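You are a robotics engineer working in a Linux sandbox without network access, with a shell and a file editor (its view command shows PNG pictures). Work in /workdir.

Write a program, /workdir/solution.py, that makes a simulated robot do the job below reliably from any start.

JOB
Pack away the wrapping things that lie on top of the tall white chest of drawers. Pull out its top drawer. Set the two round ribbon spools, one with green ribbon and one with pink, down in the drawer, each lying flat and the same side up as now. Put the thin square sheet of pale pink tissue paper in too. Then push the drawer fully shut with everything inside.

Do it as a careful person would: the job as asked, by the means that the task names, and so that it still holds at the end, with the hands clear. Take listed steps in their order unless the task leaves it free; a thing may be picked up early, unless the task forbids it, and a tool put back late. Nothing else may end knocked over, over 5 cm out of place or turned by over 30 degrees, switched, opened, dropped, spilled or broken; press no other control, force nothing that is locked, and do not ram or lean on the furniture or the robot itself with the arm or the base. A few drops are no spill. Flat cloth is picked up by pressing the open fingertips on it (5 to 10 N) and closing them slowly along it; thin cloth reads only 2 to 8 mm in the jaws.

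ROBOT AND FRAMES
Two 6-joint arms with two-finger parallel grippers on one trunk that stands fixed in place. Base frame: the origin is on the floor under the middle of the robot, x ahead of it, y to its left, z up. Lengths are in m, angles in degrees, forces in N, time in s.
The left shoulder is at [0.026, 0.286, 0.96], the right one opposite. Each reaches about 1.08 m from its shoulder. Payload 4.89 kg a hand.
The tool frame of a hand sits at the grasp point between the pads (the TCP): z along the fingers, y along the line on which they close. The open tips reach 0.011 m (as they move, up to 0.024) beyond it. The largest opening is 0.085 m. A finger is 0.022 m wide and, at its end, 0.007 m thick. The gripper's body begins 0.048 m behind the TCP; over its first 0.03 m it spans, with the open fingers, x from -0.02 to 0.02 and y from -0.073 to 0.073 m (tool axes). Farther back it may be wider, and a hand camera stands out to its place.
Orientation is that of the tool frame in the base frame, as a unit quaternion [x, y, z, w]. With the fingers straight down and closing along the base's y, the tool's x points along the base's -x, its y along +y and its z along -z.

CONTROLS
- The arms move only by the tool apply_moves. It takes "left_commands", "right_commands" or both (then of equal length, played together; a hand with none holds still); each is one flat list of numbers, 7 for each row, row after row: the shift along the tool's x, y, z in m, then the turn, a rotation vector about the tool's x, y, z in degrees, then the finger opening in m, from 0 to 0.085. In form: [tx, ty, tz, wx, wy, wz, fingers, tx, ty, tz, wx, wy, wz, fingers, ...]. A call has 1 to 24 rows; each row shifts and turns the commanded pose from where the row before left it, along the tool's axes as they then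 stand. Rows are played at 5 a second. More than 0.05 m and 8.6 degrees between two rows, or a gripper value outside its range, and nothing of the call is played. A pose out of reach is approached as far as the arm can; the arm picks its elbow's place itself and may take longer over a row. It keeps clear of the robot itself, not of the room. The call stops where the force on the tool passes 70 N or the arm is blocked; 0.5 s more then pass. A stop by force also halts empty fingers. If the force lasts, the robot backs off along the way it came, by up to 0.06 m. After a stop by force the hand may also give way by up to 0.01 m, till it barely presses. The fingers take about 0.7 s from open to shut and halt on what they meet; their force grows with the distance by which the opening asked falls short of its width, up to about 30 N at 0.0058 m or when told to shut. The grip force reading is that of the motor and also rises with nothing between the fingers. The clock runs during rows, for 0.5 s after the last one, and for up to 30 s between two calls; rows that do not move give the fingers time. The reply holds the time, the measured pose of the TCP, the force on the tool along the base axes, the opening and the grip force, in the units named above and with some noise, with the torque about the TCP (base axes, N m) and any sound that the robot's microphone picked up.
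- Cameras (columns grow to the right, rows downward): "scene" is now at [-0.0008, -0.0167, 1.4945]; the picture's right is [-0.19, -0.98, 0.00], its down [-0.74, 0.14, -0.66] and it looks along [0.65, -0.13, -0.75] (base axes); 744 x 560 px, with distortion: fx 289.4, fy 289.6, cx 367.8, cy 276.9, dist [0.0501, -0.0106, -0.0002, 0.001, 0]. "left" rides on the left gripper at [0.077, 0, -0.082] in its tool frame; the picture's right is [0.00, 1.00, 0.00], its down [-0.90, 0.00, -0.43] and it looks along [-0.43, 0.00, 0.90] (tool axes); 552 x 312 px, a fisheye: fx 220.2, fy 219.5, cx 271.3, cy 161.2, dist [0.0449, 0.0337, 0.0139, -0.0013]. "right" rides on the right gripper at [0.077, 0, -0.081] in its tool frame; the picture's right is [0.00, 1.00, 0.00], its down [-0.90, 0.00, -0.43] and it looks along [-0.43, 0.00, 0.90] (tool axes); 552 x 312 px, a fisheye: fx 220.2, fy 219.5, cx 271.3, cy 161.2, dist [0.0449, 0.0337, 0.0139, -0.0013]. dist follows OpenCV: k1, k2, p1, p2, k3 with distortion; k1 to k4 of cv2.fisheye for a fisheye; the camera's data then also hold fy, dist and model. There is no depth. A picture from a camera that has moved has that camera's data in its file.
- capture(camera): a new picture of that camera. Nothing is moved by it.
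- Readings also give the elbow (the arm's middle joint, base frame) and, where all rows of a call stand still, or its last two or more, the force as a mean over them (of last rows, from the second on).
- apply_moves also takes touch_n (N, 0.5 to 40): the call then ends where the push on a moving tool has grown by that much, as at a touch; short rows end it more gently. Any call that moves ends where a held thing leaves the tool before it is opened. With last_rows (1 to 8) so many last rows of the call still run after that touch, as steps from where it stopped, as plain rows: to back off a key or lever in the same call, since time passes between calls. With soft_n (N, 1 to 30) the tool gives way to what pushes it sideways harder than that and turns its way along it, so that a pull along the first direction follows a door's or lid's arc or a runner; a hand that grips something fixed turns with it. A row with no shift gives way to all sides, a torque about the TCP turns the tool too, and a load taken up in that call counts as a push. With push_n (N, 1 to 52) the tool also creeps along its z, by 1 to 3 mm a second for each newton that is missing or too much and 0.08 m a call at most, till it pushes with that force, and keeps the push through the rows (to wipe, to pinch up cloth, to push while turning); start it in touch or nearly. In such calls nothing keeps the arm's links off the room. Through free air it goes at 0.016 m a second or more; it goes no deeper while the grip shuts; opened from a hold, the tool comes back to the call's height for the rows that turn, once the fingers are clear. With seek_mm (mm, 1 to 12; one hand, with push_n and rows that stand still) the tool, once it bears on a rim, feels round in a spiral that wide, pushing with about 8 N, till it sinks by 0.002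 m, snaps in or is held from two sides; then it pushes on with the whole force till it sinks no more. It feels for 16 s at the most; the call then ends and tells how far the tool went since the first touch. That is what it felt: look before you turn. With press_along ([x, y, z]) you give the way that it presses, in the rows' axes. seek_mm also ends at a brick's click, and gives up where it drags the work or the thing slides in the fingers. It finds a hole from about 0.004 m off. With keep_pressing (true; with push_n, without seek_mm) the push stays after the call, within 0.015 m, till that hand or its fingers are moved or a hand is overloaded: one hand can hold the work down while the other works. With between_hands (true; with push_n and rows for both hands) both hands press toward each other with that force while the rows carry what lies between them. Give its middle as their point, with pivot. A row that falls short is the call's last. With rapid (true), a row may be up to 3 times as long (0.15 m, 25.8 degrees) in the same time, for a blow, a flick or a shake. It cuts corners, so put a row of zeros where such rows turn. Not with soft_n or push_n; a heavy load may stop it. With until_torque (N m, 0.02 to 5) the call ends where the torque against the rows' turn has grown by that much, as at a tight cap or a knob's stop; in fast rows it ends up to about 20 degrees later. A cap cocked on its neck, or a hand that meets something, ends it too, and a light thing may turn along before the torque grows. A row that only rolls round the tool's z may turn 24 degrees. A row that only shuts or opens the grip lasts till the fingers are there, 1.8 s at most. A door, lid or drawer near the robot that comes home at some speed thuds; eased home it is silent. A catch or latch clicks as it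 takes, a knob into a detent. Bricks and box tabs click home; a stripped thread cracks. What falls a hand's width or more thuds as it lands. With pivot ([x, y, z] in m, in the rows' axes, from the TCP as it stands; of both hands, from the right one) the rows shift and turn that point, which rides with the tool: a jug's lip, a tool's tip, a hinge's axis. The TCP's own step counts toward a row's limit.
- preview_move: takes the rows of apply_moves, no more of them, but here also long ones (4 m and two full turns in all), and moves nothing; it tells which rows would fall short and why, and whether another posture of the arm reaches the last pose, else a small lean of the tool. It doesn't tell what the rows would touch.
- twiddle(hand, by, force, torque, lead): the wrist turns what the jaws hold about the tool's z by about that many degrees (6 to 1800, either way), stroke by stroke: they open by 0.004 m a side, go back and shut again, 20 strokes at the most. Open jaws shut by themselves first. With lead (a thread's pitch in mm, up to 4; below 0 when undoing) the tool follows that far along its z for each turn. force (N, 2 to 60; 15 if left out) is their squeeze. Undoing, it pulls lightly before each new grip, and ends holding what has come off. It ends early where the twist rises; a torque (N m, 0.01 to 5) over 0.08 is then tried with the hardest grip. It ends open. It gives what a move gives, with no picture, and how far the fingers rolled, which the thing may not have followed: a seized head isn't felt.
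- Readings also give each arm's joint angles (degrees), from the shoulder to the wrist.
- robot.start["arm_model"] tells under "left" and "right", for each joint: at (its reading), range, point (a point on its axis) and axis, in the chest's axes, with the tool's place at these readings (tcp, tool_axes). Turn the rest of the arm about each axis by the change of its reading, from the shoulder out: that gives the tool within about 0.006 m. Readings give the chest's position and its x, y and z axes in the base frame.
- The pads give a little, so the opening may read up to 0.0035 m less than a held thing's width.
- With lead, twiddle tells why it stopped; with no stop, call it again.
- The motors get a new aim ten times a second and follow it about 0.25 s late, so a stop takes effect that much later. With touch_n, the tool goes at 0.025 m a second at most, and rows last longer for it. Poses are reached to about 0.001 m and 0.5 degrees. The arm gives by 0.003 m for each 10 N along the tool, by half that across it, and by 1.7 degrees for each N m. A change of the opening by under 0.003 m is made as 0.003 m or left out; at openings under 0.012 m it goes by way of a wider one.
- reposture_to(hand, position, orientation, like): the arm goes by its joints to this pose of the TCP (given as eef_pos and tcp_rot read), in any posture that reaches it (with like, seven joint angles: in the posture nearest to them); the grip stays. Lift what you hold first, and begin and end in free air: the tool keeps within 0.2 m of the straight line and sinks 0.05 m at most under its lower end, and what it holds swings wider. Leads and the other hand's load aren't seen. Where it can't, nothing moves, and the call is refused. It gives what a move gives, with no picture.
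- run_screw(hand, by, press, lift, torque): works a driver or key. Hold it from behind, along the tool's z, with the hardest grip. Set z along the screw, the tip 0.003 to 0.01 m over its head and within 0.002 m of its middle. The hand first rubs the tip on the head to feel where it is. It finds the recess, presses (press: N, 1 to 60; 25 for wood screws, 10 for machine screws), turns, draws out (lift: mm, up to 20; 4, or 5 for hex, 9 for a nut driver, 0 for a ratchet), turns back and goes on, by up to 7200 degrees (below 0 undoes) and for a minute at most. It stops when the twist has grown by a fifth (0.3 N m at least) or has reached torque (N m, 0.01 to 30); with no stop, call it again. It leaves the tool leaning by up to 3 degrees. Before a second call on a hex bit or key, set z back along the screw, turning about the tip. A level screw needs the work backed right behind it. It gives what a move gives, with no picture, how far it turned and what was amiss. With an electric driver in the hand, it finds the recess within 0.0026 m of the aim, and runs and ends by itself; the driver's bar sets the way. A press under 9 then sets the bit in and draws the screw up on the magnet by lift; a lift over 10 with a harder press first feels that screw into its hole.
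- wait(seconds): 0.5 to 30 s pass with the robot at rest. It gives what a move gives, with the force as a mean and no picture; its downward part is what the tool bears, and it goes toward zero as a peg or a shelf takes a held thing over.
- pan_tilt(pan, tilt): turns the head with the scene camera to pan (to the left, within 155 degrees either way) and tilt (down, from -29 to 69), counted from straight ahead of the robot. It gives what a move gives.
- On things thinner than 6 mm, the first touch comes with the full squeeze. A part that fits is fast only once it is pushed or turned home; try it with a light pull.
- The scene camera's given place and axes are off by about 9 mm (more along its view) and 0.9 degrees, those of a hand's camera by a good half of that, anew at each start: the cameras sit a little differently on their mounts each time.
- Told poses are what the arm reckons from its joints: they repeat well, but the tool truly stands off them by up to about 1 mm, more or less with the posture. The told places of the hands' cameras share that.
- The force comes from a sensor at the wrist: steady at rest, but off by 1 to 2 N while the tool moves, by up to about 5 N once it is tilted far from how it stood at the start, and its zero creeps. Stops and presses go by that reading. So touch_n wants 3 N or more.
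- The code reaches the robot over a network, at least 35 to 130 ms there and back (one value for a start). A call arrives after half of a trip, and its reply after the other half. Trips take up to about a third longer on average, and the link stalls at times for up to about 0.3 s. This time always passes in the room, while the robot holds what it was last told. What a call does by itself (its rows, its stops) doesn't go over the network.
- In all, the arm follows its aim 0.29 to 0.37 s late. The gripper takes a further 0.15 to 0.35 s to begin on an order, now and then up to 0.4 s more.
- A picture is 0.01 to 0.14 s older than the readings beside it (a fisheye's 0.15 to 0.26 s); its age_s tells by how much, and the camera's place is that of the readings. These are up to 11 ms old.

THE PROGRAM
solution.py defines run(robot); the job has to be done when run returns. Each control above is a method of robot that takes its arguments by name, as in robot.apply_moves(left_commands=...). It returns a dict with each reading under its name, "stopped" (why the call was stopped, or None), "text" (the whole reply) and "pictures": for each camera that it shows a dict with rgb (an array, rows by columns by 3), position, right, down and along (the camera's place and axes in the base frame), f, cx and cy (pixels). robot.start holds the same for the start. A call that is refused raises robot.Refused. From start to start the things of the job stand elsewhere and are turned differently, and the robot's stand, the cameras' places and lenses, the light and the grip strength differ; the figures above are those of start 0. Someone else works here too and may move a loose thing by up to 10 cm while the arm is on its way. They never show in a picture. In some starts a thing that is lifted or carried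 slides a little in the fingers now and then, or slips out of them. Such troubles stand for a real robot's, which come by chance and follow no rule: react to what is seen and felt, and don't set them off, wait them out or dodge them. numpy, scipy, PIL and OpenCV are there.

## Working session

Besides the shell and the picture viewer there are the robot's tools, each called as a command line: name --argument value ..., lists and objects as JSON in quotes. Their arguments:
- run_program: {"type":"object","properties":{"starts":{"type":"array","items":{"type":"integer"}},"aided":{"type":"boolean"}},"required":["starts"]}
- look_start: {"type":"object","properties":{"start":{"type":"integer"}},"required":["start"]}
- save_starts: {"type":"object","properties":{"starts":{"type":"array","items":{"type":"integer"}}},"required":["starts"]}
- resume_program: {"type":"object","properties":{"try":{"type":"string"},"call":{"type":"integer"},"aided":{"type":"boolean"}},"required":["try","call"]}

Start 0 reads:
time_s: 0.0
left_eef_pos: [0.4368, 0.1856, 1.2327]
left_tcp_rot: [0.0, 1.0, 0.0, 0.0]
left_force: [0.0, 0.0, 0.0]
left_torque: [0.0, 0.0, 0.0]
left_grip_width: 0.0853
left_gripper_force: 0.0
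left_joint angles: [14.3, -7.8, 0.0, 84.0, 76.2, 90.0, 14.3]
left_elbow: [0.002, 0.427, 1.3811]
right_eef_pos: [0.5078, -0.2361, 1.2124]
right_tcp_rot: [0.0, 1.0, 0.0, 0.0]
right_force: [0.0, 0.0, 0.0]
right_torque: [0.0, 0.0, 0.0]
right_grip_width: 0.0853
right_gripper_force: 0.0
right_joint angles: [6.3, -2.8, 0.0, 82.5, 79.8, 90.0, 6.2]
right_elbow: [0.0392, -0.415, 1.3839]
chest position: [0.0001, 0.0, 0.96]
chest axes: [[1.0, -0.0002, 0.0], [0.0002, 1.0, 0.0], [0.0, 0.0, 1.0]]
head pan, tilt: [-11.1, 48.5]
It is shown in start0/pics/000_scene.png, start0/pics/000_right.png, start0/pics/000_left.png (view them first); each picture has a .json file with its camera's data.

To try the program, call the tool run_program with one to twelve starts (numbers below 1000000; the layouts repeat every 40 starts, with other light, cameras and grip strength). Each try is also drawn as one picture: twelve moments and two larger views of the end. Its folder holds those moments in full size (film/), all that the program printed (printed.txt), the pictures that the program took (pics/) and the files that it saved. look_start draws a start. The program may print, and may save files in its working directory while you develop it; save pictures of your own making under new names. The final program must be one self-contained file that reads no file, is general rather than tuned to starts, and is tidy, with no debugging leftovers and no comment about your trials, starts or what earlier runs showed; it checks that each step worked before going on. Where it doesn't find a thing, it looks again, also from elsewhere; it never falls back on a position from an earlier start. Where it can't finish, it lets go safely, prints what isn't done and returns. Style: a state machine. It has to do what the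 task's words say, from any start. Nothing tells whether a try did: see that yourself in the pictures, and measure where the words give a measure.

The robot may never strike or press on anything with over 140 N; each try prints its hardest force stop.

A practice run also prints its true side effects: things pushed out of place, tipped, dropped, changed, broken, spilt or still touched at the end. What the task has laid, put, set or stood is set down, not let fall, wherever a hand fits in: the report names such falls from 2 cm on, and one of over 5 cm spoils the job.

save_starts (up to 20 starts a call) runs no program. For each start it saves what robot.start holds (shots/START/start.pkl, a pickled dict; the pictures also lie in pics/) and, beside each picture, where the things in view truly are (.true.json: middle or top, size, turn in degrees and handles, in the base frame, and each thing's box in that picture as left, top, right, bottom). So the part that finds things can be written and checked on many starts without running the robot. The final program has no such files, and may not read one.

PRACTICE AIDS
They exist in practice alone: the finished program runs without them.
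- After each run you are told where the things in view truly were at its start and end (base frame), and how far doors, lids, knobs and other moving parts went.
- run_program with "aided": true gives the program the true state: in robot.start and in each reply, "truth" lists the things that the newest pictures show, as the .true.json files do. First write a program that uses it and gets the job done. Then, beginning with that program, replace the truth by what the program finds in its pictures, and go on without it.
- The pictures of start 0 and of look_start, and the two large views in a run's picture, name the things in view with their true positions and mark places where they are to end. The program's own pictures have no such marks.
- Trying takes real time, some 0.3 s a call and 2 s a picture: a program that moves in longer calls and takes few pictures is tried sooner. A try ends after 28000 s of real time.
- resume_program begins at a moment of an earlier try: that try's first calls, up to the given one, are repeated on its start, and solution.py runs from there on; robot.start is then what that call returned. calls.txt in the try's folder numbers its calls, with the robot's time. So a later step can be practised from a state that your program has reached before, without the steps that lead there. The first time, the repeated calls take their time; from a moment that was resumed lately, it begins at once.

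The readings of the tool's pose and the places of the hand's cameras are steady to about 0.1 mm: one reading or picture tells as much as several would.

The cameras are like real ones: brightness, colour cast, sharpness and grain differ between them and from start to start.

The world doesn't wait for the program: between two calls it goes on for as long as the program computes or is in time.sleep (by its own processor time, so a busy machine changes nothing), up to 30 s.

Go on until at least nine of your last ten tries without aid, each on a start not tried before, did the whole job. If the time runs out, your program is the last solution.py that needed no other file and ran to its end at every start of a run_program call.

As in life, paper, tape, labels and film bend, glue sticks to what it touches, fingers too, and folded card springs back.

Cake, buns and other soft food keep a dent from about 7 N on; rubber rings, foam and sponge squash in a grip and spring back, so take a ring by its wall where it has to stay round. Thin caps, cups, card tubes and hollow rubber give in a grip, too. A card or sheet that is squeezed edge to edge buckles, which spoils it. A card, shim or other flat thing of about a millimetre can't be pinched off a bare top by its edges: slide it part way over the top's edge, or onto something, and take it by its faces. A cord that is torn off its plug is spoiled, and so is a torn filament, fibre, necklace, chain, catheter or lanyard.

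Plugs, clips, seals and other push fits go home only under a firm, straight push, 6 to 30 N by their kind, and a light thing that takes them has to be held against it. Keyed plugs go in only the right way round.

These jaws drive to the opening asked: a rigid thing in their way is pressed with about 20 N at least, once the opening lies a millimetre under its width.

```bash
cd /workdir; ls -laR . | head -50; cat start0/pics/*.json; nproc; free -g; python3 -V
```

```text
.:
total 16
drwxr-xr-x  4 agent agent 4096 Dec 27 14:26 .
drwxr-xr-x 22 root  root  4096 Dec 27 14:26 ..
drwxr-xr-x  2 agent agent 4096 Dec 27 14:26 pics
drwxr-xr-x  3 agent agent 4096 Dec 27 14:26 start0

./pics:
total 8
drwxr-xr-x 2 agent agent 4096 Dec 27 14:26 .
drwxr-xr-x 4 agent agent 4096 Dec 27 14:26 ..

./start0:
total 12
drwxr-xr-x 3 agent agent 4096 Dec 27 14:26 .
drwxr-xr-x 4 agent agent 4096 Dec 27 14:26 ..
drwxr-xr-x 2 agent agent 4096 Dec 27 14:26 pics

./start0/pics:
total 1016
drwxr-xr-x 2 agent agent   4096 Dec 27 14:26 .
drwxr-xr-x 3 agent agent   4096 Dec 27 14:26 ..
-rw-r--r-- 1 agent agent    271 Jan  1  1970 000_left.json
-rw-r--r-- 1 agent agent 252966 Jan  1  1970 000_left.png
-rw-r--r-- 1 agent agent    273 Jan  1  1970 000_right.json
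-rw-r--r-- 1 agent agent 204869 Jan  1  1970 000_right.png
-rw-r--r-- 1 agent agent    278 Jan  1  1970 000_scene.json
-rw-r--r-- 1 agent agent 554902 Jan  1  1970 000_scene.png
{"position": [0.3604, 0.1856, 1.3146], "right": [0.0015, 1.0, -0.0002], "down": [0.903, -0.0013, 0.4298], "along": [0.4298, -0.0008, -0.903], "f": 220.2, "cx": 271.3, "cy": 161.2, "fy": 219.5, "dist": [0.0449, 0.0337, 0.0139, -0.0013], "model": "fisheye", "age_s": 0.172}{"position": [0.4307, -0.2366, 1.2943], "right": [0.001, 1.0, -0.0001], "down": [0.9025, -0.0009, 0.4305], "along": [0.4305, -0.0005, -0.9025], "f": 220.2, "cx": 271.3, "cy": 161.2, "fy": 219.5, "dist": [0.0449, 0.0337, 0.0139, -0.0013], "model": "fisheye", "age_s": 0.182}{"position": [-0.0008, -0.0167, 1.4945], "right": [-0.1923, -0.9813, 0.0], "down": [-0.7351, 0.144, -0.6625], "along": [0.6501, -0.1274, -0.7491], "f": 289.4, "cx": 367.8, "cy": 276.9, "fy": 289.6, "dist": [0.0501, -0.0106, -0.0002, 0.001, 0], "model": "radial", "age_s": 0.039}2
               total        used        free      shared  buff/cache   available
Mem:               3           0           3           0           0           3
Swap:              0           0           0
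Python 3.13.15
```

View /workdir/start0/pics/000_scene.png

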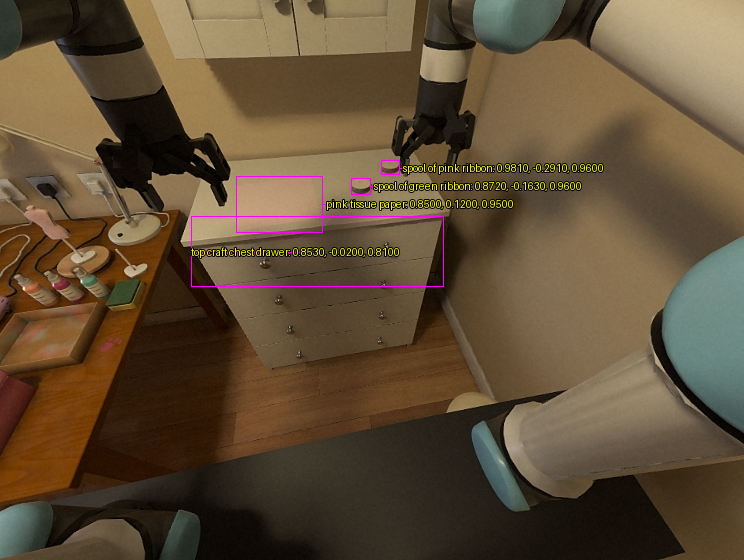

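View /workdir/start0/pics/000_right.png

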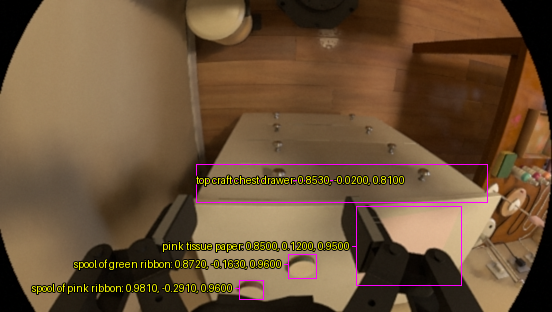

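View /workdir/start0/pics/000_left.png

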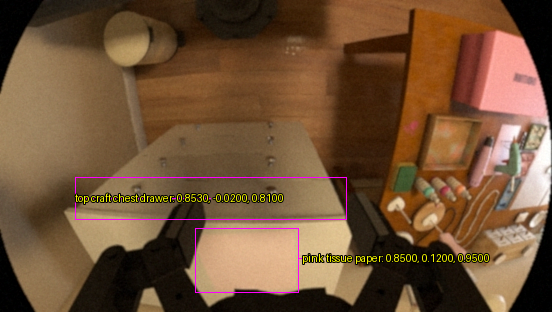

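save_starts --starts '[0,1,2,3,4,5,6,7,8,9,10,11,12,13,14,15,16,17,18,19]'

```text
shots/0: start.pkl, pics/000_scene.true.json, pics/000_right.true.json, pics/000_left.true.json
shots/1: start.pkl, pics/000_scene.true.json, pics/000_right.true.json, pics/000_left.true.json
shots/2: start.pkl, pics/000_scene.true.json, pics/000_right.true.json, pics/000_left.true.json
shots/3: start.pkl, pics/000_scene.true.json, pics/000_right.true.json, pics/000_left.true.json
shots/4: start.pkl, pics/000_scene.true.json, pics/000_right.true.json, pics/000_left.true.json
shots/5: start.pkl, pics/000_scene.true.json, pics/000_right.true.json, pics/000_left.true.json
shots/6: start.pkl, pics/000_scene.true.json, pics/000_right.true.json, pics/000_left.true.json
shots/7: start.pkl, pics/000_scene.true.json, pics/000_right.true.json, pics/000_left.true.json
shots/8: start.pkl, pics/000_scene.true.json, pics/000_right.true.json, pics/000_left.true.json
shots/9: start.pkl, pics/000_scene.true.json, pics/000_right.true.json, pics/000_left.true.json
shots/10: start.pkl, pics/000_scene.true.json, pics/000_right.true.json, pics/000_left.true.json
shots/11: start.pkl, pics/000_scene.true.json, pics/000_right.true.json, pics/000_left.true.json
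shots/12: start.pkl, pics/000_scene.true.json, pics/000_right.true.json, pics/000_left.true.json
shots/13: start.pkl, pics/000_scene.true.json, pics/000_right.true.json, pics/000_left.true.json
shots/14: start.pkl, pics/000_scene.true.json, pics/000_right.true.json, pics/000_left.true.json
shots/15: start.pkl, pics/000_scene.true.json, pics/000_right.true.json, pics/000_left.true.json
shots/16: start.pkl, pics/000_scene.true.json, pics/000_right.true.json, pics/000_left.true.json
shots/17: start.pkl, pics/000_scene.true.json, pics/000_right.true.json, pics/000_left.true.json
shots/18: start.pkl, pics/000_scene.true.json, pics/000_right.true.json, pics/000_left.true.json
shots/19: start.pkl, pics/000_scene.true.json, pics/000_right.true.json, pics/000_left.true.json
```

```bash
cd /workdir; ls -R shots/0; cat shots/0/pics/*.true.json; python3 -c "
import pickle,pprint
d=pickle.load(open('shots/0/start.pkl','rb'))
for k,v in d.items():
    if k=='pictures':
        for c,p in v.items():
            print(c,{a:(b.shape if hasattr(b,'shape') and b.ndim==3 else b) for a,b in p.items()})
    else: print(k, repr(v))
"; pip list 2>/dev/null
```

```text
shots/0:
pics
start.pkl

shots/0/pics:
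000_left.json
000_left.png
000_left.true.json
000_right.json
000_right.png
000_right.true.json
000_scene.json
000_scene.png
000_scene.true.json
{"time_s": 0.0, "things": [{"name": "top craft chest drawer", "centre": [0.853, -0.02, 0.81], "handles": [[0.683, 0.181, 0.831], [0.683, -0.221, 0.831]], "moves": "slides", "axis": [-1.0, 0.0, 0.0], "now": 0.0, "shut_open": [0.0, 0.343], "box": [75, 177, 346, 219]}, {"name": "spool of green ribbon", "centre": [0.872, -0.163, 0.96], "size": [0.064, 0.064, 0.02], "yaw": 19.0, "tilt": 0, "foot_top_z": [0.95, 0.97]}, {"name": "spool of pink ribbon", "centre": [0.981, -0.291, 0.96], "size": [0.064, 0.064, 0.02], "yaw": 140.0, "tilt": 0, "foot_top_z": [0.95, 0.97]}, {"name": "pink tissue paper", "centre": [0.85, 0.12, 0.95], "corners": [[0.985, 0.006, 0.95], [0.964, 0.255, 0.95], [0.715, 0.233, 0.95], [0.736, -0.016, 0.95]], "top_z": 0.95, "own_corners": [[0.715, 0.233, 0.95], [0.736, -0.016, 0.95], [0.985, 0.006, 0.95], [0.964, 0.255, 0.95]], "lies_open": 1.0, "box": [195, 228, 298, 292]}]}{"time_s": 0.0, "things": [{"name": "top craft chest drawer", "centre": [0.853, -0.02, 0.81], "handles": [[0.683, 0.181, 0.831], [0.683, -0.221, 0.831]], "moves": "slides", "axis": [-1.0, 0.0, 0.0], "now": 0.0, "shut_open": [0.0, 0.343], "box": [196, 164, 487, 202]}, {"name": "spool of green ribbon", "centre": [0.872, -0.163, 0.96], "size": [0.064, 0.064, 0.02], "yaw": 19.0, "tilt": 0, "foot_top_z": [0.95, 0.97], "box": [288, 254, 316, 278]}, {"name": "spool of pink ribbon", "centre": [0.981, -0.291, 0.96], "size": [0.064, 0.064, 0.02], "yaw": 140.0, "tilt": 0, "foot_top_z": [0.95, 0.97], "box": [239, 280, 263, 299]}, {"name": "pink tissue paper", "centre": [0.85, 0.12, 0.95], "corners": [[0.985, 0.006, 0.95], [0.964, 0.255, 0.95], [0.715, 0.233, 0.95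], [0.736, -0.016, 0.95]], "top_z": 0.95, "own_corners": [[0.715, 0.233, 0.95], [0.736, -0.016, 0.95], [0.985, 0.006, 0.95], [0.964, 0.255, 0.95]], "lies_open": 1.0, "box": [356, 206, 461, 285]}]}{"time_s": 0.0, "things": [{"name": "top craft chest drawer", "centre": [0.853, -0.02, 0.81], "handles": [[0.683, 0.181, 0.831], [0.683, -0.221, 0.831]], "moves": "slides", "axis": [-1.0, 0.0, 0.0], "now": 0.0, "shut_open": [0.0, 0.343], "box": [191, 216, 443, 286]}, {"name": "spool of green ribbon", "centre": [0.872, -0.163, 0.96], "size": [0.064, 0.064, 0.02], "yaw": 19.0, "tilt": 0, "foot_top_z": [0.95, 0.97], "box": [351, 178, 370, 194]}, {"name": "spool of pink ribbon", "centre": [0.981, -0.291, 0.96], "size": [0.064, 0.064, 0.02], "yaw": 140.0, "tilt": 0, "foot_top_z": [0.95, 0.97], "box": [381, 160, 399, 174]}, {"name": "pink tissue paper", "centre": [0.85, 0.12, 0.95], "corners": [[0.985, 0.006, 0.95], [0.964, 0.255, 0.95], [0.715, 0.233, 0.95], [0.736, -0.016, 0.95]], "top_z": 0.95, "own_corners": [[0.715, 0.233, 0.95], [0.736, -0.016, 0.95], [0.985, 0.006, 0.95], [0.964, 0.255, 0.95]], "lies_open": 1.0, "box": [236, 176, 322, 232]}]}stopped None
text 'time_s: 0.0\nleft_eef_pos: [0.4368, 0.1856, 1.2327]\nleft_tcp_rot: [0.0, 1.0, 0.0, 0.0]\nleft_force: [0.0, 0.0, 0.0]\nleft_torque: [0.0, 0.0, 0.0]\nleft_grip_width: 0.0853\nleft_gripper_force: 0.0\nleft_joint angles: [14.3, -7.8, 0.0, 84.0, 76.2, 90.0, 14.3]\nleft_elbow: [0.002, 0.427, 1.3811]\nright_eef_pos: [0.5078, -0.2361, 1.2124]\nright_tcp_rot: [0.0, 1.0, 0.0, 0.0]\nright_force: [0.0, 0.0, 0.0]\nright_torque: [0.0, 0.0, 0.0]\nright_grip_width: 0.0853\nright_gripper_force: 0.0\nright_joint angles: [6.3, -2.8, 0.0, 82.5, 79.8, 90.0, 6.2]\nright_elbow: [0.0392, -0.415, 1.3839]\nchest position: [0.0001, 0.0, 0.96]\nchest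 axes: [[1.0, -0.0002, 0.0], [0.0002, 1.0, 0.0], [0.0, 0.0, 1.0]]\nhead pan, tilt: [-11.1, 48.5]'
time_s 0.0
left_eef_pos [0.4368, 0.1856, 1.2327]
left_tcp_rot [0.0, 1.0, 0.0, 0.0]
left_force [0.0, 0.0, 0.0]
left_torque [0.0, 0.0, 0.0]
left_grip_width 0.0853
left_gripper_force 0.0
left_joint angles [14.3, -7.8, 0.0, 84.0, 76.2, 90.0, 14.3]
left_elbow [0.002, 0.427, 1.3811]
right_eef_pos [0.5078, -0.2361, 1.2124]
right_tcp_rot [0.0, 1.0, 0.0, 0.0]
right_force [0.0, 0.0, 0.0]
right_torque [0.0, 0.0, 0.0]
right_grip_width 0.0853
right_gripper_force 0.0
right_joint angles [6.3, -2.8, 0.0, 82.5, 79.8, 90.0, 6.2]
right_elbow [0.0392, -0.415, 1.3839]
chest position [0.0001, 0.0, 0.96]
chest axes [[1.0, -0.0002, 0.0], [0.0002, 1.0, 0.0], [0.0, 0.0, 1.0]]
head pan, tilt [-11.1, 48.5]
scene {'position': array([-8.0000e-04, -1.6700e-02,  1.4945e+00]), 'right': array([-0.1923, -0.9813,  0.    ]), 'down': array([-0.7351,  0.144 , -0.6625]), 'along': array([ 0.6501, -0.1274, -0.7491]), 'f': 289.4, 'cx': 367.8, 'cy': 276.9, 'fy': 289.6, 'dist': array([ 0.0501, -0.0106, -0.0002,  0.001 ,  0.    ]), 'model': 'radial', 'age_s': 0.039, 'rgb': (560, 744, 3)}
right {'position': array([ 0.4307, -0.2366,  1.2943]), 'right': array([ 1.e-03,  1.e+00, -1.e-04]), 'down': array([ 9.025e-01, -9.000e-04,  4.305e-01]), 'along': array([ 4.305e-01, -5.000e-04, -9.025e-01]), 'f': 220.2, 'cx': 271.3, 'cy': 161.2, 'fy': 219.5, 'dist': array([ 0.0449,  0.0337,  0.0139, -0.0013]), 'model': 'fisheye', 'age_s': 0.182, 'rgb': (312, 552, 3)}
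left {'position': array([0.3604, 0.1856, 1.3146]), 'right': array([ 1.5e-03,  1.0e+00, -2.0e-04]), 'down': array([ 0.903 , -0.0013,  0.4298]), 'along': array([ 4.298e-01, -8.000e-04, -9.030e-01]), 'f': 220.2, 'cx': 271.3, 'cy': 161.2, 'fy': 219.5, 'dist': array([ 0.0449,  0.0337,  0.0139, -0.0013]), 'model': 'fisheye', 'age_s': 0.172, 'rgb': (312, 552, 3)}
arm_model {'left': {'at': [14.31, -7.8, 0.0, 83.96, 76.15, 90.0, 14.32], 'range': [[-170.0, 170.0], [-95.0, 112.0], [0.0, 0.0], [2.0, 164.0], [-66.0, 273.0], [-170.0, 170.0], [-175.0, 175.0]], 'point': [[0.06, 0.42, 0.0], [0.0259, 0.2863, 0.0], [0.0259, 0.2863, 0.0], [0.0024, 0.4275, 0.4211], [0.3712, 0.3334, 0.5148], [0.3398, 0.2103, 0.5148], [0.4367, 0.1856, 0.4148]], 'axis': [[0.0, 0.0, -1.0], [0.2471, 0.969, 0.0], [0.0, 0.0, 0.0], [0.2471, 0.969, 0.0], [-0.2471, -0.969, 0.0], [0.969, -0.2471, -0.0002], [0.0002, 0.0, 1.0]], 'slides': [False, False, False, False, False, False, False], 'tcp': [0.4367, 0.1856, 0.2728], 'tool_axes': [[-1.0, -0.0002, 0.0002], [-0.0002, 1.0, 0.0], [-0.0002, 0.0, -1.0]]}, 'right': {'at': [6.27, -2.78, 0.0, 82.52, 79.78, 90.0, 6.22], 'range': [[-170.0, 170.0], [-95.0, 112.0], [0.0, 0.0], [2.0, 164.0], [-66.0, 273.0], [-170.0, 170.0], [-175.0, 175.0]], 'point': [[0.06, -0.42, 0.0], [0.0449, -0.2828, 0.0], [0.0449, -0.2828, 0.0], [0.0387, -0.4153, 0.4245], [0.4221, -0.3732, 0.4943], [0.4083, -0.2469, 0.4943], [0.5077, -0.236, 0.3944]], 'axis': [[0.0, 0.0, 1.0], [-0.1093, 0.994, 0.0], [0.0, 0.0, 0.0], [-0.1093, 0.994, 0.0], [0.1093, -0.994, 0.0], [-0.994, -0.1093, -0.0008], [0.0008, 0.0001, -1.0]], 'slides': [False, False, False, False, False, False, False], 'tcp': [0.5079, -0.236, 0.2524], 'tool_axes': [[-1.0, -0.0009, -0.0008], [-0.0009, 1.0, 0.0001], [0.0008, 0.0001, -1.0]]}}
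```

```bash
cd /workdir; python3 -c "
import pickle,json,numpy as np
for s in range(20):
    d=pickle.load(open(f'shots/{s}/start.pkl','rb'))
    t=json.load(open(f'shots/{s}/pics/000_scene.true.json'))
    print(s,'L',d['left_eef_pos'],d['left_tcp_rot'],'R',d['right_eef_pos'],d['right_tcp_rot'],'chest',d['chest position'],d['head pan, tilt'], d['pictures']['scene']['f'], d['pictures']['left']['f'])
    for th in t['things']:
        if 'drawer' in th['name']: print('   D',th['centre'],th['handles'],th['axis'],th['now'],th['shut_open'], round(np.degrees(np.arctan2(-th['axis'][1],-th['axis'][0])),1))
        elif 'spool' in th['name']: print('   S',th['name'],th['centre'],th['size'],th['tilt'])
        else: print('   T',th['name'],th['centre'],th.get('corners'))
"; python3 -c "
import cv2,scipy,numpy,PIL;print(cv2.__version__,scipy.__version__,numpy.__version__,PIL.__version__)"; python3 -c "import matplotlib"; python3 -c "import sklearn"; python3 -c "import torch"
```

```text
0 L [0.4368, 0.1856, 1.2327] [0.0, 1.0, 0.0, 0.0] R [0.5078, -0.2361, 1.2124] [0.0, 1.0, 0.0, 0.0] chest [0.0001, 0.0, 0.96] [-11.1, 48.5] 289.4 220.2
   D [0.853, -0.02, 0.81] [[0.683, 0.181, 0.831], [0.683, -0.221, 0.831]] [-1.0, 0.0, 0.0] 0.0 [0.0, 0.343] -0.0
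   S spool of green ribbon [0.872, -0.163, 0.96] [0.064, 0.064, 0.02] 0
   S spool of pink ribbon [0.981, -0.291, 0.96] [0.064, 0.064, 0.02] 0
   T pink tissue paper [0.85, 0.12, 0.95] [[0.985, 0.006, 0.95], [0.964, 0.255, 0.95], [0.715, 0.233, 0.95], [0.736, -0.016, 0.95]]
1 L [0.5073, 0.2376, 1.1932] [0.0, 1.0, 0.0, -0.001] R [0.4649, -0.0941, 1.1833] [0.0, 1.0, 0.0, 0.001] chest [0.0001, -0.0, 0.96] [2.0, 38.6] 349.3 220.2
   D [0.853, 0.08, 0.81] [[0.683, 0.281, 0.831], [0.683, -0.121, 0.831]] [-1.0, 0.0, 0.0] 0.0 [0.0, 0.343] -0.0
   S spool of green ribbon [0.867, -0.113, 0.96] [0.064, 0.064, 0.02] 0
   S spool of pink ribbon [0.931, -0.237, 0.96] [0.064, 0.064, 0.02] 0
   T pink tissue paper [0.85, 0.22, 0.95] [[0.985, 0.106, 0.95], [0.964, 0.355, 0.95], [0.715, 0.334, 0.95], [0.736, 0.085, 0.95]]
2 L [0.4699, 0.3052, 1.1876] [0.0, 1.0, 0.0, 0.0] R [0.371, -0.1153, 1.2517] [-0.001, 1.0, 0.0, 0.001] chest [0.0001, -0.0002, 0.96] [9.3, 47.7] 365.9 220.2
   D [0.903, 0.08, 0.81] [[0.733, 0.281, 0.831], [0.733, -0.121, 0.831]] [-1.0, 0.0, 0.0] 0.0 [0.0, 0.343] -0.0
   S spool of green ribbon [1.009, -0.151, 0.96] [0.064, 0.064, 0.02] 0
   S spool of pink ribbon [0.888, 0.002, 0.96] [0.064, 0.064, 0.02] 0
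   T pink tissue paper [0.9, 0.22, 0.95] [[1.035, 0.106, 0.95], [1.014, 0.355, 0.95], [0.765, 0.334, 0.95], [0.786, 0.085, 0.95]]
3 L [0.4349, 0.189, 1.2455] [0.0, 1.0, 0.0, 0.0] R [0.4552, -0.1325, 1.2309] [0.0, 1.0, 0.0, 0.0] chest [-0.0001, -0.0001, 0.9601] [7.8, 48.6] 350.7 220.2
   D [0.803, 0.03, 0.81] [[0.633, 0.231, 0.831], [0.633, -0.171, 0.831]] [-1.0, 0.0, 0.0] 0.0 [0.0, 0.343] -0.0
   S spool of green ribbon [0.765, -0.281, 0.96] [0.064, 0.064, 0.02] 0
   S spool of pink ribbon [0.88, -0.057, 0.96] [0.064, 0.064, 0.02] 0
   T pink tissue paper [0.8, 0.17, 0.95] [[0.935, 0.056, 0.95], [0.914, 0.305, 0.95], [0.665, 0.283, 0.95], [0.686, 0.034, 0.95]]
4 L [0.5003, 0.2523, 1.2392] [0.0, 1.0, 0.0, 0.0] R [0.4536, -0.1384, 1.2144] [-0.001, 1.0, 0.001, 0.001] chest [0.0001, -0.0001, 0.9602] [-5.2, 42.2] 272.8 220.2
   D [0.853, 0.03, 0.81] [[0.683, 0.231, 0.831], [0.683, -0.171, 0.831]] [-1.0, 0.0, 0.0] 0.0 [0.0, 0.343] -0.0
   S spool of green ribbon [0.903, -0.134, 0.96] [0.064, 0.064, 0.02] 0
   S spool of pink ribbon [0.934, -0.307, 0.96] [0.064, 0.064, 0.02] 0
   T pink tissue paper [0.85, 0.17, 0.95] [[0.985, 0.056, 0.95], [0.964, 0.305, 0.95], [0.715, 0.284, 0.95], [0.736, 0.035, 0.95]]
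5 L [0.5254, 0.1946, 1.1749] [0.0, 1.0, 0.0, 0.0] R [0.5198, -0.2091, 1.2027] [0.001, 1.0, 0.0, 0.0] chest [0.0, 0.0, 0.9602] [-2.4, 41.0] 359.6 220.2
   D [0.903, -0.02, 0.81] [[0.733, 0.181, 0.831], [0.733, -0.221, 0.831]] [-1.0, 0.0, 0.0] 0.0 [0.0, 0.343] -0.0
   S spool of green ribbon [0.849, -0.368, 0.96] [0.064, 0.064, 0.02] 0
   S spool of pink ribbon [0.986, -0.337, 0.96] [0.064, 0.064, 0.02] 0
   T pink tissue paper [0.9, 0.12, 0.95] [[1.035, 0.006, 0.95], [1.014, 0.255, 0.95], [0.765, 0.233, 0.95], [0.786, -0.016, 0.95]]
6 L [0.5813, 0.2957, 1.1527] [0.0, 1.0, 0.0, 0.0] R [0.5081, -0.237, 1.2301] [0.001, 1.0, 0.0, 0.0] chest [0.0, 0.0001, 0.9599] [5.6, 36.1] 359.3 220.2
   D [0.903, -0.02, 0.81] [[0.733, 0.181, 0.831], [0.733, -0.221, 0.831]] [-1.0, 0.0, 0.0] 0.0 [0.0, 0.343] -0.0
   S spool of green ribbon [0.969, -0.149, 0.96] [0.064, 0.064, 0.02] 0
   S spool of pink ribbon [0.919, -0.35, 0.96] [0.064, 0.064, 0.02] 0
   T pink tissue paper [0.9, 0.12, 0.95] [[1.035, 0.006, 0.95], [1.014, 0.255, 0.95], [0.765, 0.234, 0.95], [0.786, -0.015, 0.95]]
7 L [0.5577, 0.3008, 1.1482] [0.0, 1.0, 0.0, 0.0] R [0.4621, -0.1077, 1.1713] [0.0, 1.0, 0.0, 0.0] chest [-0.0, 0.0001, 0.96] [4.0, 47.9] 287.3 220.2
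   D [0.853, 0.08, 0.81] [[0.683, 0.281, 0.831], [0.683, -0.121, 0.831]] [-1.0, 0.0, 0.0] 0.0 [0.0, 0.343] -0.0
   S spool of green ribbon [0.786, 0.019, 0.96] [0.064, 0.064, 0.02] 0
   S spool of pink ribbon [0.93, -0.1, 0.96] [0.064, 0.064, 0.02] 0
   T pink tissue paper [0.85, 0.22, 0.95] [[0.985, 0.106, 0.95], [0.964, 0.355, 0.95], [0.715, 0.334, 0.95], [0.736, 0.085, 0.95]]
8 L [0.5082, 0.2369, 1.1841] [0.0, 1.0, 0.0, 0.0] R [0.3714, -0.1118, 1.2492] [0.0, 1.0, 0.0, -0.001] chest [0.0001, 0.0001, 0.9601] [5.5, 48.3] 377.0 220.2
   D [0.803, 0.03, 0.81] [[0.633, 0.231, 0.831], [0.633, -0.171, 0.831]] [-1.0, 0.0, 0.0] 0.0 [0.0, 0.343] -0.0
   S spool of green ribbon [0.826, -0.034, 0.96] [0.064, 0.064, 0.02] 0
   S spool of pink ribbon [0.746, -0.316, 0.96] [0.064, 0.064, 0.02] 0
   T pink tissue paper [0.8, 0.17, 0.95] [[0.935, 0.056, 0.95], [0.914, 0.305, 0.95], [0.665, 0.284, 0.95], [0.686, 0.035, 0.95]]
9 L [0.4793, 0.291, 1.2301] [0.0, 1.0, 0.0, 0.0] R [0.536, -0.1626, 1.18] [0.001, 1.0, 0.0, 0.001] chest [-0.0002, 0.0001, 0.96] [-1.2, 41.3] 279.0 220.2
   D [0.903, 0.03, 0.81] [[0.733, 0.231, 0.831], [0.733, -0.171, 0.831]] [-1.0, 0.0, 0.0] 0.0 [0.0, 0.343] -0.0
   S spool of green ribbon [1.007, -0.239, 0.96] [0.064, 0.064, 0.02] 0
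   S spool of pink ribbon [0.914, -0.017, 0.96] [0.064, 0.064, 0.02] 0
   T pink tissue paper [0.9, 0.17, 0.95] [[1.035, 0.056, 0.95], [1.014, 0.305, 0.95], [0.765, 0.283, 0.95], [0.786, 0.034, 0.95]]
10 L [0.4979, 0.2583, 1.1689] [0.0, 1.0, 0.002, -0.001] R [0.453, -0.1381, 1.2277] [0.0, 1.0, 0.0, -0.001] chest [-0.0001, -0.0001, 0.96] [-2.4, 48.7] 335.0 220.2
   D [0.803, 0.03, 0.81] [[0.633, 0.231, 0.831], [0.633, -0.171, 0.831]] [-1.0, 0.0, 0.0] 0.0 [0.0, 0.343] -0.0
   S spool of green ribbon [0.77, -0.278, 0.96] [0.064, 0.064, 0.02] 0
   S spool of pink ribbon [0.832, -0.183, 0.96] [0.064, 0.064, 0.02] 0
   T pink tissue paper [0.8, 0.17, 0.95] [[0.935, 0.056, 0.95], [0.914, 0.305, 0.95], [0.665, 0.283, 0.95], [0.686, 0.034, 0.95]]
11 L [0.4969, 0.2606, 1.1509] [0.0, 1.0, 0.0, 0.001] R [0.4682, -0.0765, 1.1719] [0.0, 1.0, 0.001, 0.001] chest [-0.0, 0.0001, 0.9597] [-3.1, 48.4] 307.3 220.2
   D [0.853, 0.08, 0.81] [[0.683, 0.281, 0.831], [0.683, -0.121, 0.831]] [-1.0, 0.0, 0.0] 0.0 [0.0, 0.343] -0.0
   S spool of green ribbon [0.953, -0.021, 0.96] [0.064, 0.064, 0.02] 0
   S spool of pink ribbon [0.828, -0.218, 0.96] [0.064, 0.064, 0.02] 0
   T pink tissue paper [0.85, 0.22, 0.95] [[0.985, 0.106, 0.95], [0.964, 0.355, 0.95], [0.715, 0.334, 0.95], [0.736, 0.085, 0.95]]
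12 L [0.4678, 0.3089, 1.2247] [0.0, 1.0, 0.0, 0.0] R [0.4611, -0.1111, 1.2026] [0.0, 1.0, 0.0, 0.0] chest [-0.0001, 0.0001, 0.96] [8.0, 40.9] 372.7 220.2
   D [0.853, 0.03, 0.81] [[0.683, 0.231, 0.831], [0.683, -0.171, 0.831]] [-1.0, 0.0, 0.0] 0.0 [0.0, 0.343] -0.0
   S spool of green ribbon [0.759, -0.179, 0.96] [0.064, 0.064, 0.02] 0
   S spool of pink ribbon [0.896, -0.129, 0.96] [0.064, 0.064, 0.02] 0
   T pink tissue paper [0.85, 0.17, 0.95] [[0.985, 0.056, 0.95], [0.964, 0.305, 0.95], [0.715, 0.283, 0.95], [0.736, 0.034, 0.95]]
13 L [0.5401, 0.2513, 1.1531] [0.0, 1.0, 0.0, 0.001] R [0.5104, -0.2319, 1.211] [0.0, 1.0, 0.0, 0.0] chest [0.0, -0.0, 0.9599] [-10.0, 48.4] 317.1 220.2
   D [0.853, -0.02, 0.81] [[0.683, 0.181, 0.831], [0.683, -0.221, 0.831]] [-1.0, 0.0, 0.0] 0.0 [0.0, 0.343] -0.0
   S spool of green ribbon [0.866, -0.318, 0.96] [0.064, 0.064, 0.02] 0
   S spool of pink ribbon [0.75, -0.109, 0.96] [0.064, 0.064, 0.02] 0
   T pink tissue paper [0.85, 0.12, 0.95] [[0.985, 0.006, 0.95], [0.964, 0.255, 0.95], [0.715, 0.233, 0.95], [0.736, -0.016, 0.95]]
14 L [0.5192, 0.2108, 1.1825] [0.0, 1.0, 0.0, 0.0] R [0.4456, -0.1613, 1.2371] [0.0, 1.0, 0.0, 0.0] chest [0.0003, 0.0002, 0.9598] [-3.6, 45.0] 347.6 220.2
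   D [0.803, 0.03, 0.81] [[0.633, 0.231, 0.831], [0.633, -0.171, 0.831]] [-1.0, 0.0, 0.0] 0.0 [0.0, 0.343] -0.0
   S spool of green ribbon [0.904, -0.173, 0.96] [0.064, 0.064, 0.02] 0
   S spool of pink ribbon [0.813, -0.275, 0.96] [0.064, 0.064, 0.02] 0
   T pink tissue paper [0.8, 0.17, 0.95] [[0.935, 0.056, 0.95], [0.914, 0.305, 0.95], [0.665, 0.283, 0.95], [0.686, 0.034, 0.95]]
15 L [0.51, 0.2322, 1.1902] [0.001, 1.0, 0.0, 0.0] R [0.516, -0.2194, 1.1517] [0.0, 1.0, 0.0, 0.0] chest [-0.0001, -0.0001, 0.9601] [8.4, 45.9] 314.1 220.2
   D [0.853, 0.03, 0.81] [[0.683, 0.231, 0.831], [0.683, -0.171, 0.831]] [-1.0, 0.0, 0.0] 0.0 [0.0, 0.343] -0.0
   S spool of green ribbon [0.862, -0.199, 0.96] [0.064, 0.064, 0.02] 0
   S spool of pink ribbon [0.897, -0.333, 0.96] [0.064, 0.064, 0.02] 0
   T pink tissue paper [0.85, 0.17, 0.95] [[0.985, 0.056, 0.95], [0.964, 0.305, 0.95], [0.715, 0.283, 0.95], [0.736, 0.034, 0.95]]
16 L [0.4388, 0.1788, 1.2333] [0.0, 1.0, 0.0, 0.0] R [0.4482, -0.156, 1.2067] [0.0, 1.0, 0.0, 0.001] chest [-0.0001, 0.0, 0.9601] [4.6, 50.8] 275.0 220.2
   D [0.903, -0.02, 0.81] [[0.733, 0.181, 0.831], [0.733, -0.221, 0.831]] [-1.0, 0.0, 0.0] 0.0 [0.0, 0.343] -0.0
   S spool of green ribbon [0.974, -0.176, 0.96] [0.064, 0.064, 0.02] 0
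   S spool of pink ribbon [0.848, -0.268, 0.96] [0.064, 0.064, 0.02] 0
   T pink tissue paper [0.9, 0.12, 0.95] [[1.035, 0.006, 0.95], [1.014, 0.255, 0.95], [0.765, 0.234, 0.95], [0.786, -0.015, 0.95]]
17 L [0.4963, 0.2606, 1.2463] [0.0, 1.0, 0.0, 0.0] R [0.4467, -0.158, 1.2387] [0.0, 1.0, 0.0, -0.001] chest [0.0, 0.0001, 0.96] [-2.1, 42.4] 362.9 220.2
   D [0.803, 0.03, 0.81] [[0.633, 0.231, 0.831], [0.633, -0.171, 0.831]] [-1.0, 0.0, 0.0] 0.0 [0.0, 0.343] -0.0
   S spool of green ribbon [0.841, -0.13, 0.96] [0.064, 0.064, 0.02] 0
   S spool of pink ribbon [0.953, -0.197, 0.96] [0.064, 0.064, 0.02] 0
   T pink tissue paper [0.8, 0.17, 0.95] [[0.935, 0.056, 0.95], [0.914, 0.305, 0.95], [0.665, 0.283, 0.95], [0.686, 0.034, 0.95]]
18 L [0.5516, 0.2392, 1.2001] [0.0, 1.0, 0.0, 0.0] R [0.4552, -0.1328, 1.2238] [0.0, 1.0, 0.0, 0.0] chest [0.0001, -0.0, 0.9599] [-5.7, 44.1] 300.2 220.2
   D [0.853, -0.02, 0.81] [[0.683, 0.181, 0.831], [0.683, -0.221, 0.831]] [-1.0, 0.0, 0.0] 0.0 [0.0, 0.343] -0.0
   S spool of green ribbon [0.934, -0.129, 0.96] [0.064, 0.064, 0.02] 0
   S spool of pink ribbon [0.728, -0.246, 0.96] [0.064, 0.064, 0.02] 0
   T pink tissue paper [0.85, 0.12, 0.95] [[0.985, 0.006, 0.95], [0.964, 0.255, 0.95], [0.715, 0.233, 0.95], [0.736, -0.016, 0.95]]
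19 L [0.5107, 0.3187, 1.1513] [0.0, 1.0, 0.0, 0.0] R [0.5342, -0.1693, 1.1586] [0.0, 1.0, 0.0, -0.001] chest [0.0002, 0.0001, 0.96] [4.0, 42.4] 304.7 220.2
   D [0.853, 0.08, 0.81] [[0.683, 0.281, 0.831], [0.683, -0.121, 0.831]] [-1.0, 0.0, 0.0] 0.0 [0.0, 0.343] -0.0
   S spool of green ribbon [0.963, -0.101, 0.96] [0.064, 0.064, 0.02] 0
   S spool of pink ribbon [0.754, -0.068, 0.96] [0.064, 0.064, 0.02] 0
   T pink tissue paper [0.85, 0.22, 0.95] [[0.985, 0.106, 0.95], [0.964, 0.355, 0.95], [0.715, 0.334, 0.95], [0.736, 0.085, 0.95]]
4.12.0 1.16.1 2.3.5 12.3.0Traceback (most recent call last):
  File "<string>", line 1, in <module>
    import matplotlib
ModuleNotFoundError: No module named 'matplotlib'
Traceback (most recent call last):
  File "<string>", line 1, in <module>
    import sklearn
ModuleNotFoundError: No module named 'sklearn'
Traceback (most recent call last):
  File "<string>", line 1, in <module>
    import torch
ModuleNotFoundError: No module named 'torch'
```

```bash
cd /workdir; mkdir -p view; python3 -c "
import pickle,numpy as np
from PIL import Image
for part in range(2):
  ims=[]
  for s in range(part*6,part*6+6):
    d=pickle.load(open(f'shots/{s}/start.pkl','rb'))
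    ims.append(d['pictures']['scene']['rgb'])
  Image.fromarray(np.vstack([np.hstack(ims[i:i+3]) for i in (0,3)])).save(f'view/m{part}.png')
"
```

```text
(no output)
```

View /workdir/view/m0.png

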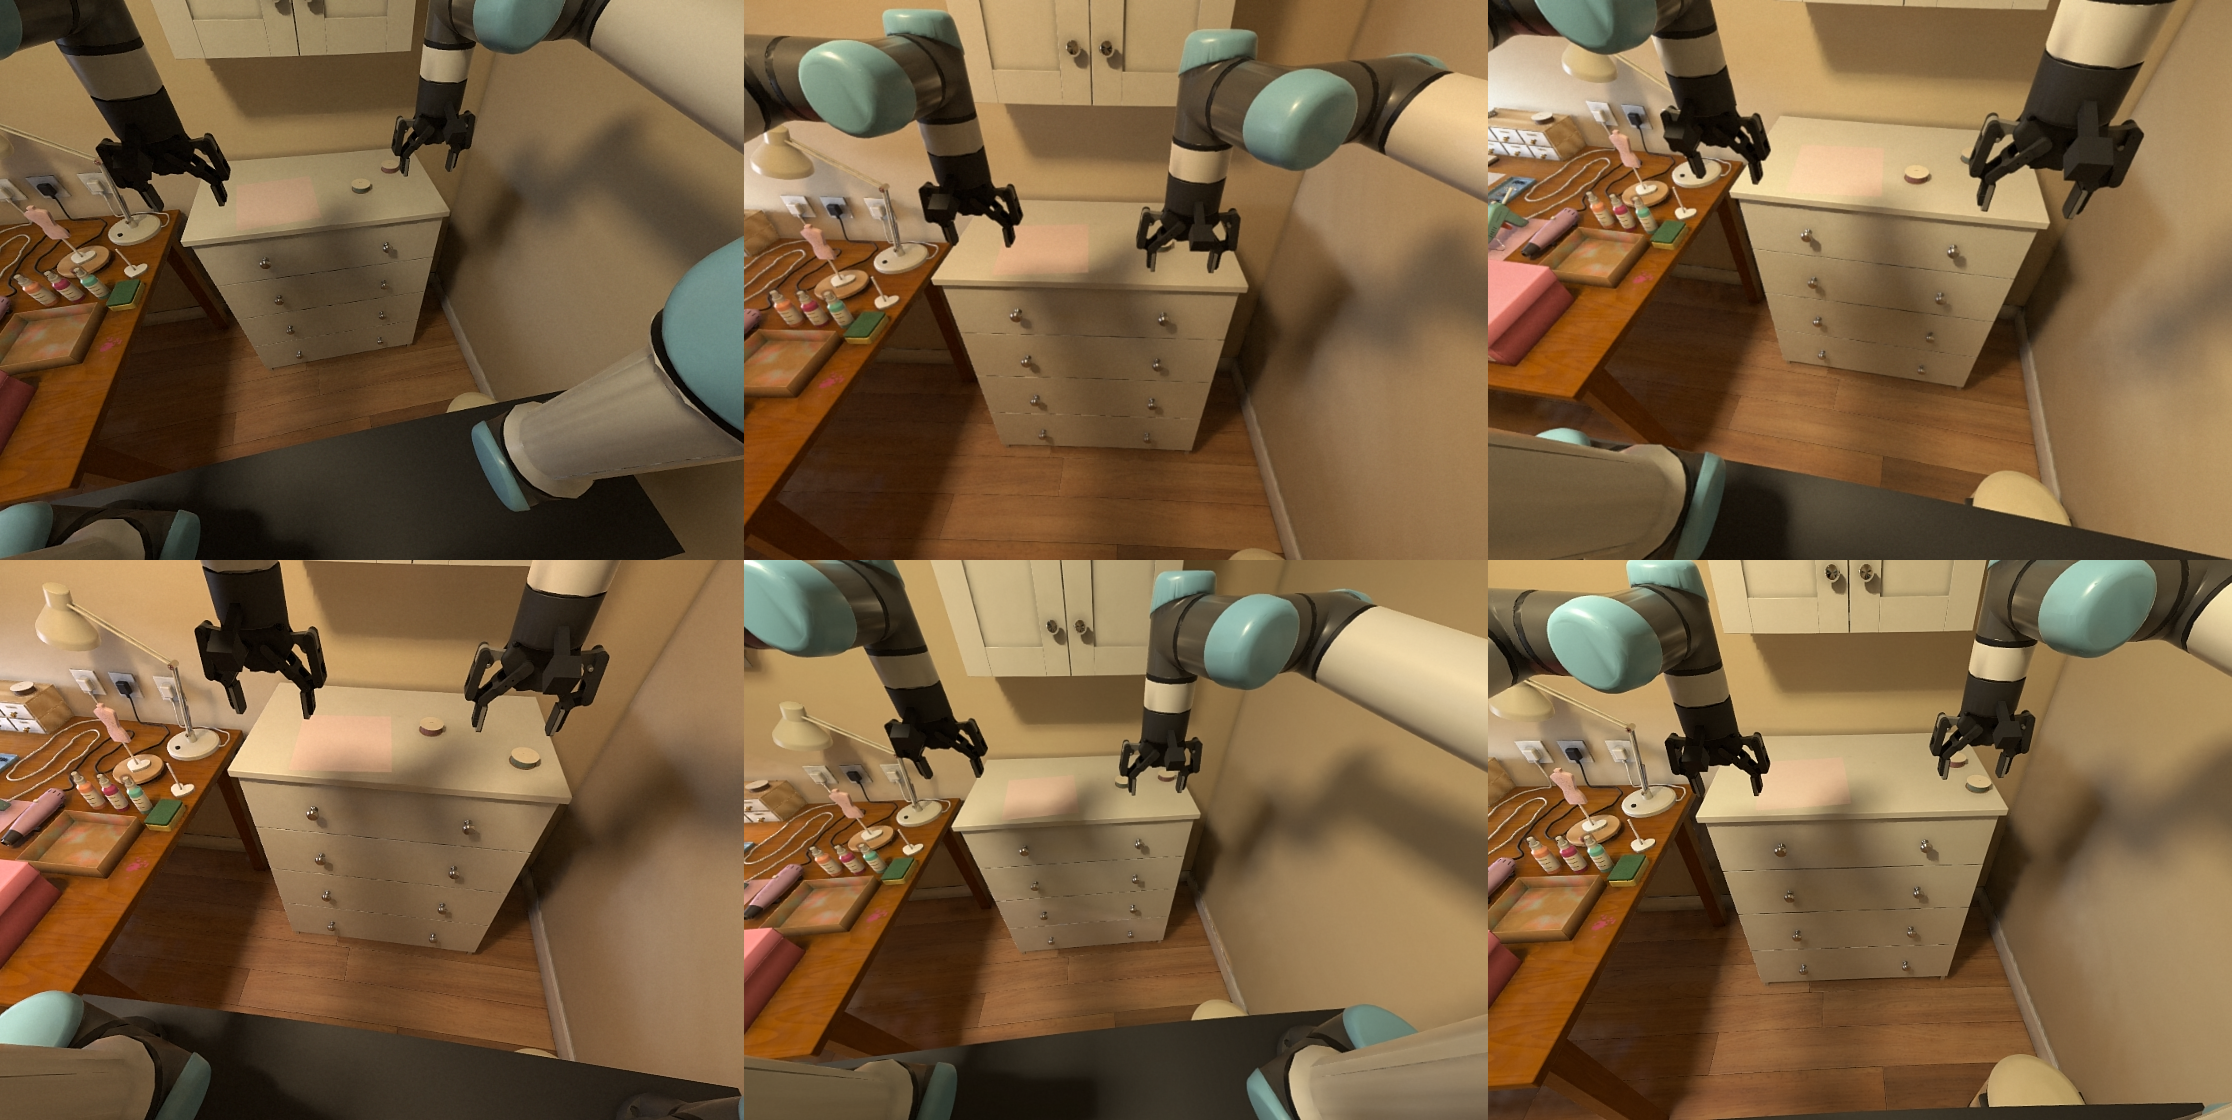

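```bash
cd /workdir; mkdir -p dev; cat > dev/cam.py <<'EOF'
import numpy as np, cv2, pickle, json
from PIL import Image
class Cam:
    def __init__(s,p):
        s.rgb=p.get('rgb'); s.o=np.array(p['position'],float)
        R=np.array([p['right'],p['down'],p['along']],float)
        u,_,vt=np.linalg.svd(R); s.R=u@vt
        s.K=np.array([[p['f'],0,p['cx']],[0,p.get('fy',p['f']),p['cy']],[0,0,1.]])
        s.d=np.array(p['dist'],float); s.fish=p.get('model')=='fisheye'
    def proj(s,P):
        P=np.asarray(P,float); sh=P.shape[:-1]
        q=(P.reshape(-1,3)-s.o)@s.R.T
        if s.fish:
            r=np.hypot(q[:,0],q[:,1])+1e-12; th=np.arctan2(r,q[:,2]); t2=th*th
            k=s.d; td=th*(1+t2*(k[0]+t2*(k[1]+t2*(k[2]+t2*k[3]))))
            x=q[:,0]/r*td; y=q[:,1]/r*td
        else:
            a=q[:,0]/q[:,2]; b=q[:,1]/q[:,2]; r2=a*a+b*b; k=s.d
            g=1+r2*(k[0]+r2*(k[1]+r2*k[4]))
            x=a*g+2*k[2]*a*b+k[3]*(r2+2*a*a); y=b*g+k[2]*(r2+2*b*b)+2*k[3]*a*b
        return np.stack([s.K[0,0]*x+s.K[0,2],s.K[1,1]*y+s.K[1,2]],-1).reshape(sh+(2,))
    def ray(s,uv):
        uv=np.asarray(uv,float); sh=uv.shape[:-1]; uv=uv.reshape(-1,1,2)
        n=(cv2.fisheye.undistortPoints(uv,s.K,s.d) if s.fish else cv2.undistortPoints(uv,s.K,s.d)).reshape(-1,2)
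        v=np.c_[n,np.ones(len(n))]@s.R
        return (v/np.linalg.norm(v,axis=1,keepdims=True)).reshape(sh+(3,))
    def hit(s,uv,axis,val):
        v=s.ray(uv); t=(val-s.o[axis])/v[...,axis]
        return s.o+v*t[...,None]
def start(n): return pickle.load(open(f'/workdir/shots/{n}/start.pkl','rb'))
def truth(n): return json.load(open(f'/workdir/shots/{n}/pics/000_scene.true.json'))['things']
def load(png):
    p=json.load(open(png[:-4]+'.json')); p['rgb']=np.array(Image.open(png).convert('RGB')); return p
def tri(pairs):
    A=np.zeros((3,3));b=np.zeros(3)
    for o,v in pairs:
        M=np.eye(3)-np.outer(v,v);A+=M;b+=M@o
    return np.linalg.solve(A,b)
def crop(img,box,k,path,grid=10):
    x0,y0,x1,y1=box
    c=cv2.resize(img[y0:y1,x0:x1],None,fx=k,fy=k,interpolation=cv2.INTER_CUBIC).copy()
    if grid:
      for x in range((x0//grid+1)*grid,x1,grid):
        X=int((x-x0+.5)*k); cv2.line(c,(X,0),(X,6),(255,255,0),1)
        if x%(grid*5)==0: cv2.putText(c,str(x),(X-12,20),0,.4,(255,255,0),1)
      for y in range((y0//grid+1)*grid,y1,grid):
        Y=int((y-y0+.5)*k); cv2.line(c,(0,Y),(6,Y),(255,255,0),1)
        if y%(grid*5)==0: cv2.putText(c,str(y),(8,Y+4),0,.4,(255,255,0),1)
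    Image.fromarray(c).save(path)
EOF
cd dev; python3 -c "
from cam import *
crop(start(1)['pictures']['scene']['rgb'],(150,0,600,460),3,'../view/a.png')
ims=[start(s)['pictures'][h]['rgb'] for s in (1,3,5,7) for h in ('left','right')]
Image.fromarray(np.vstack([np.hstack(ims[i:i+2]) for i in (0,2,4,6)])).save('../view/b.png')
"
```

```text
(no output)
```

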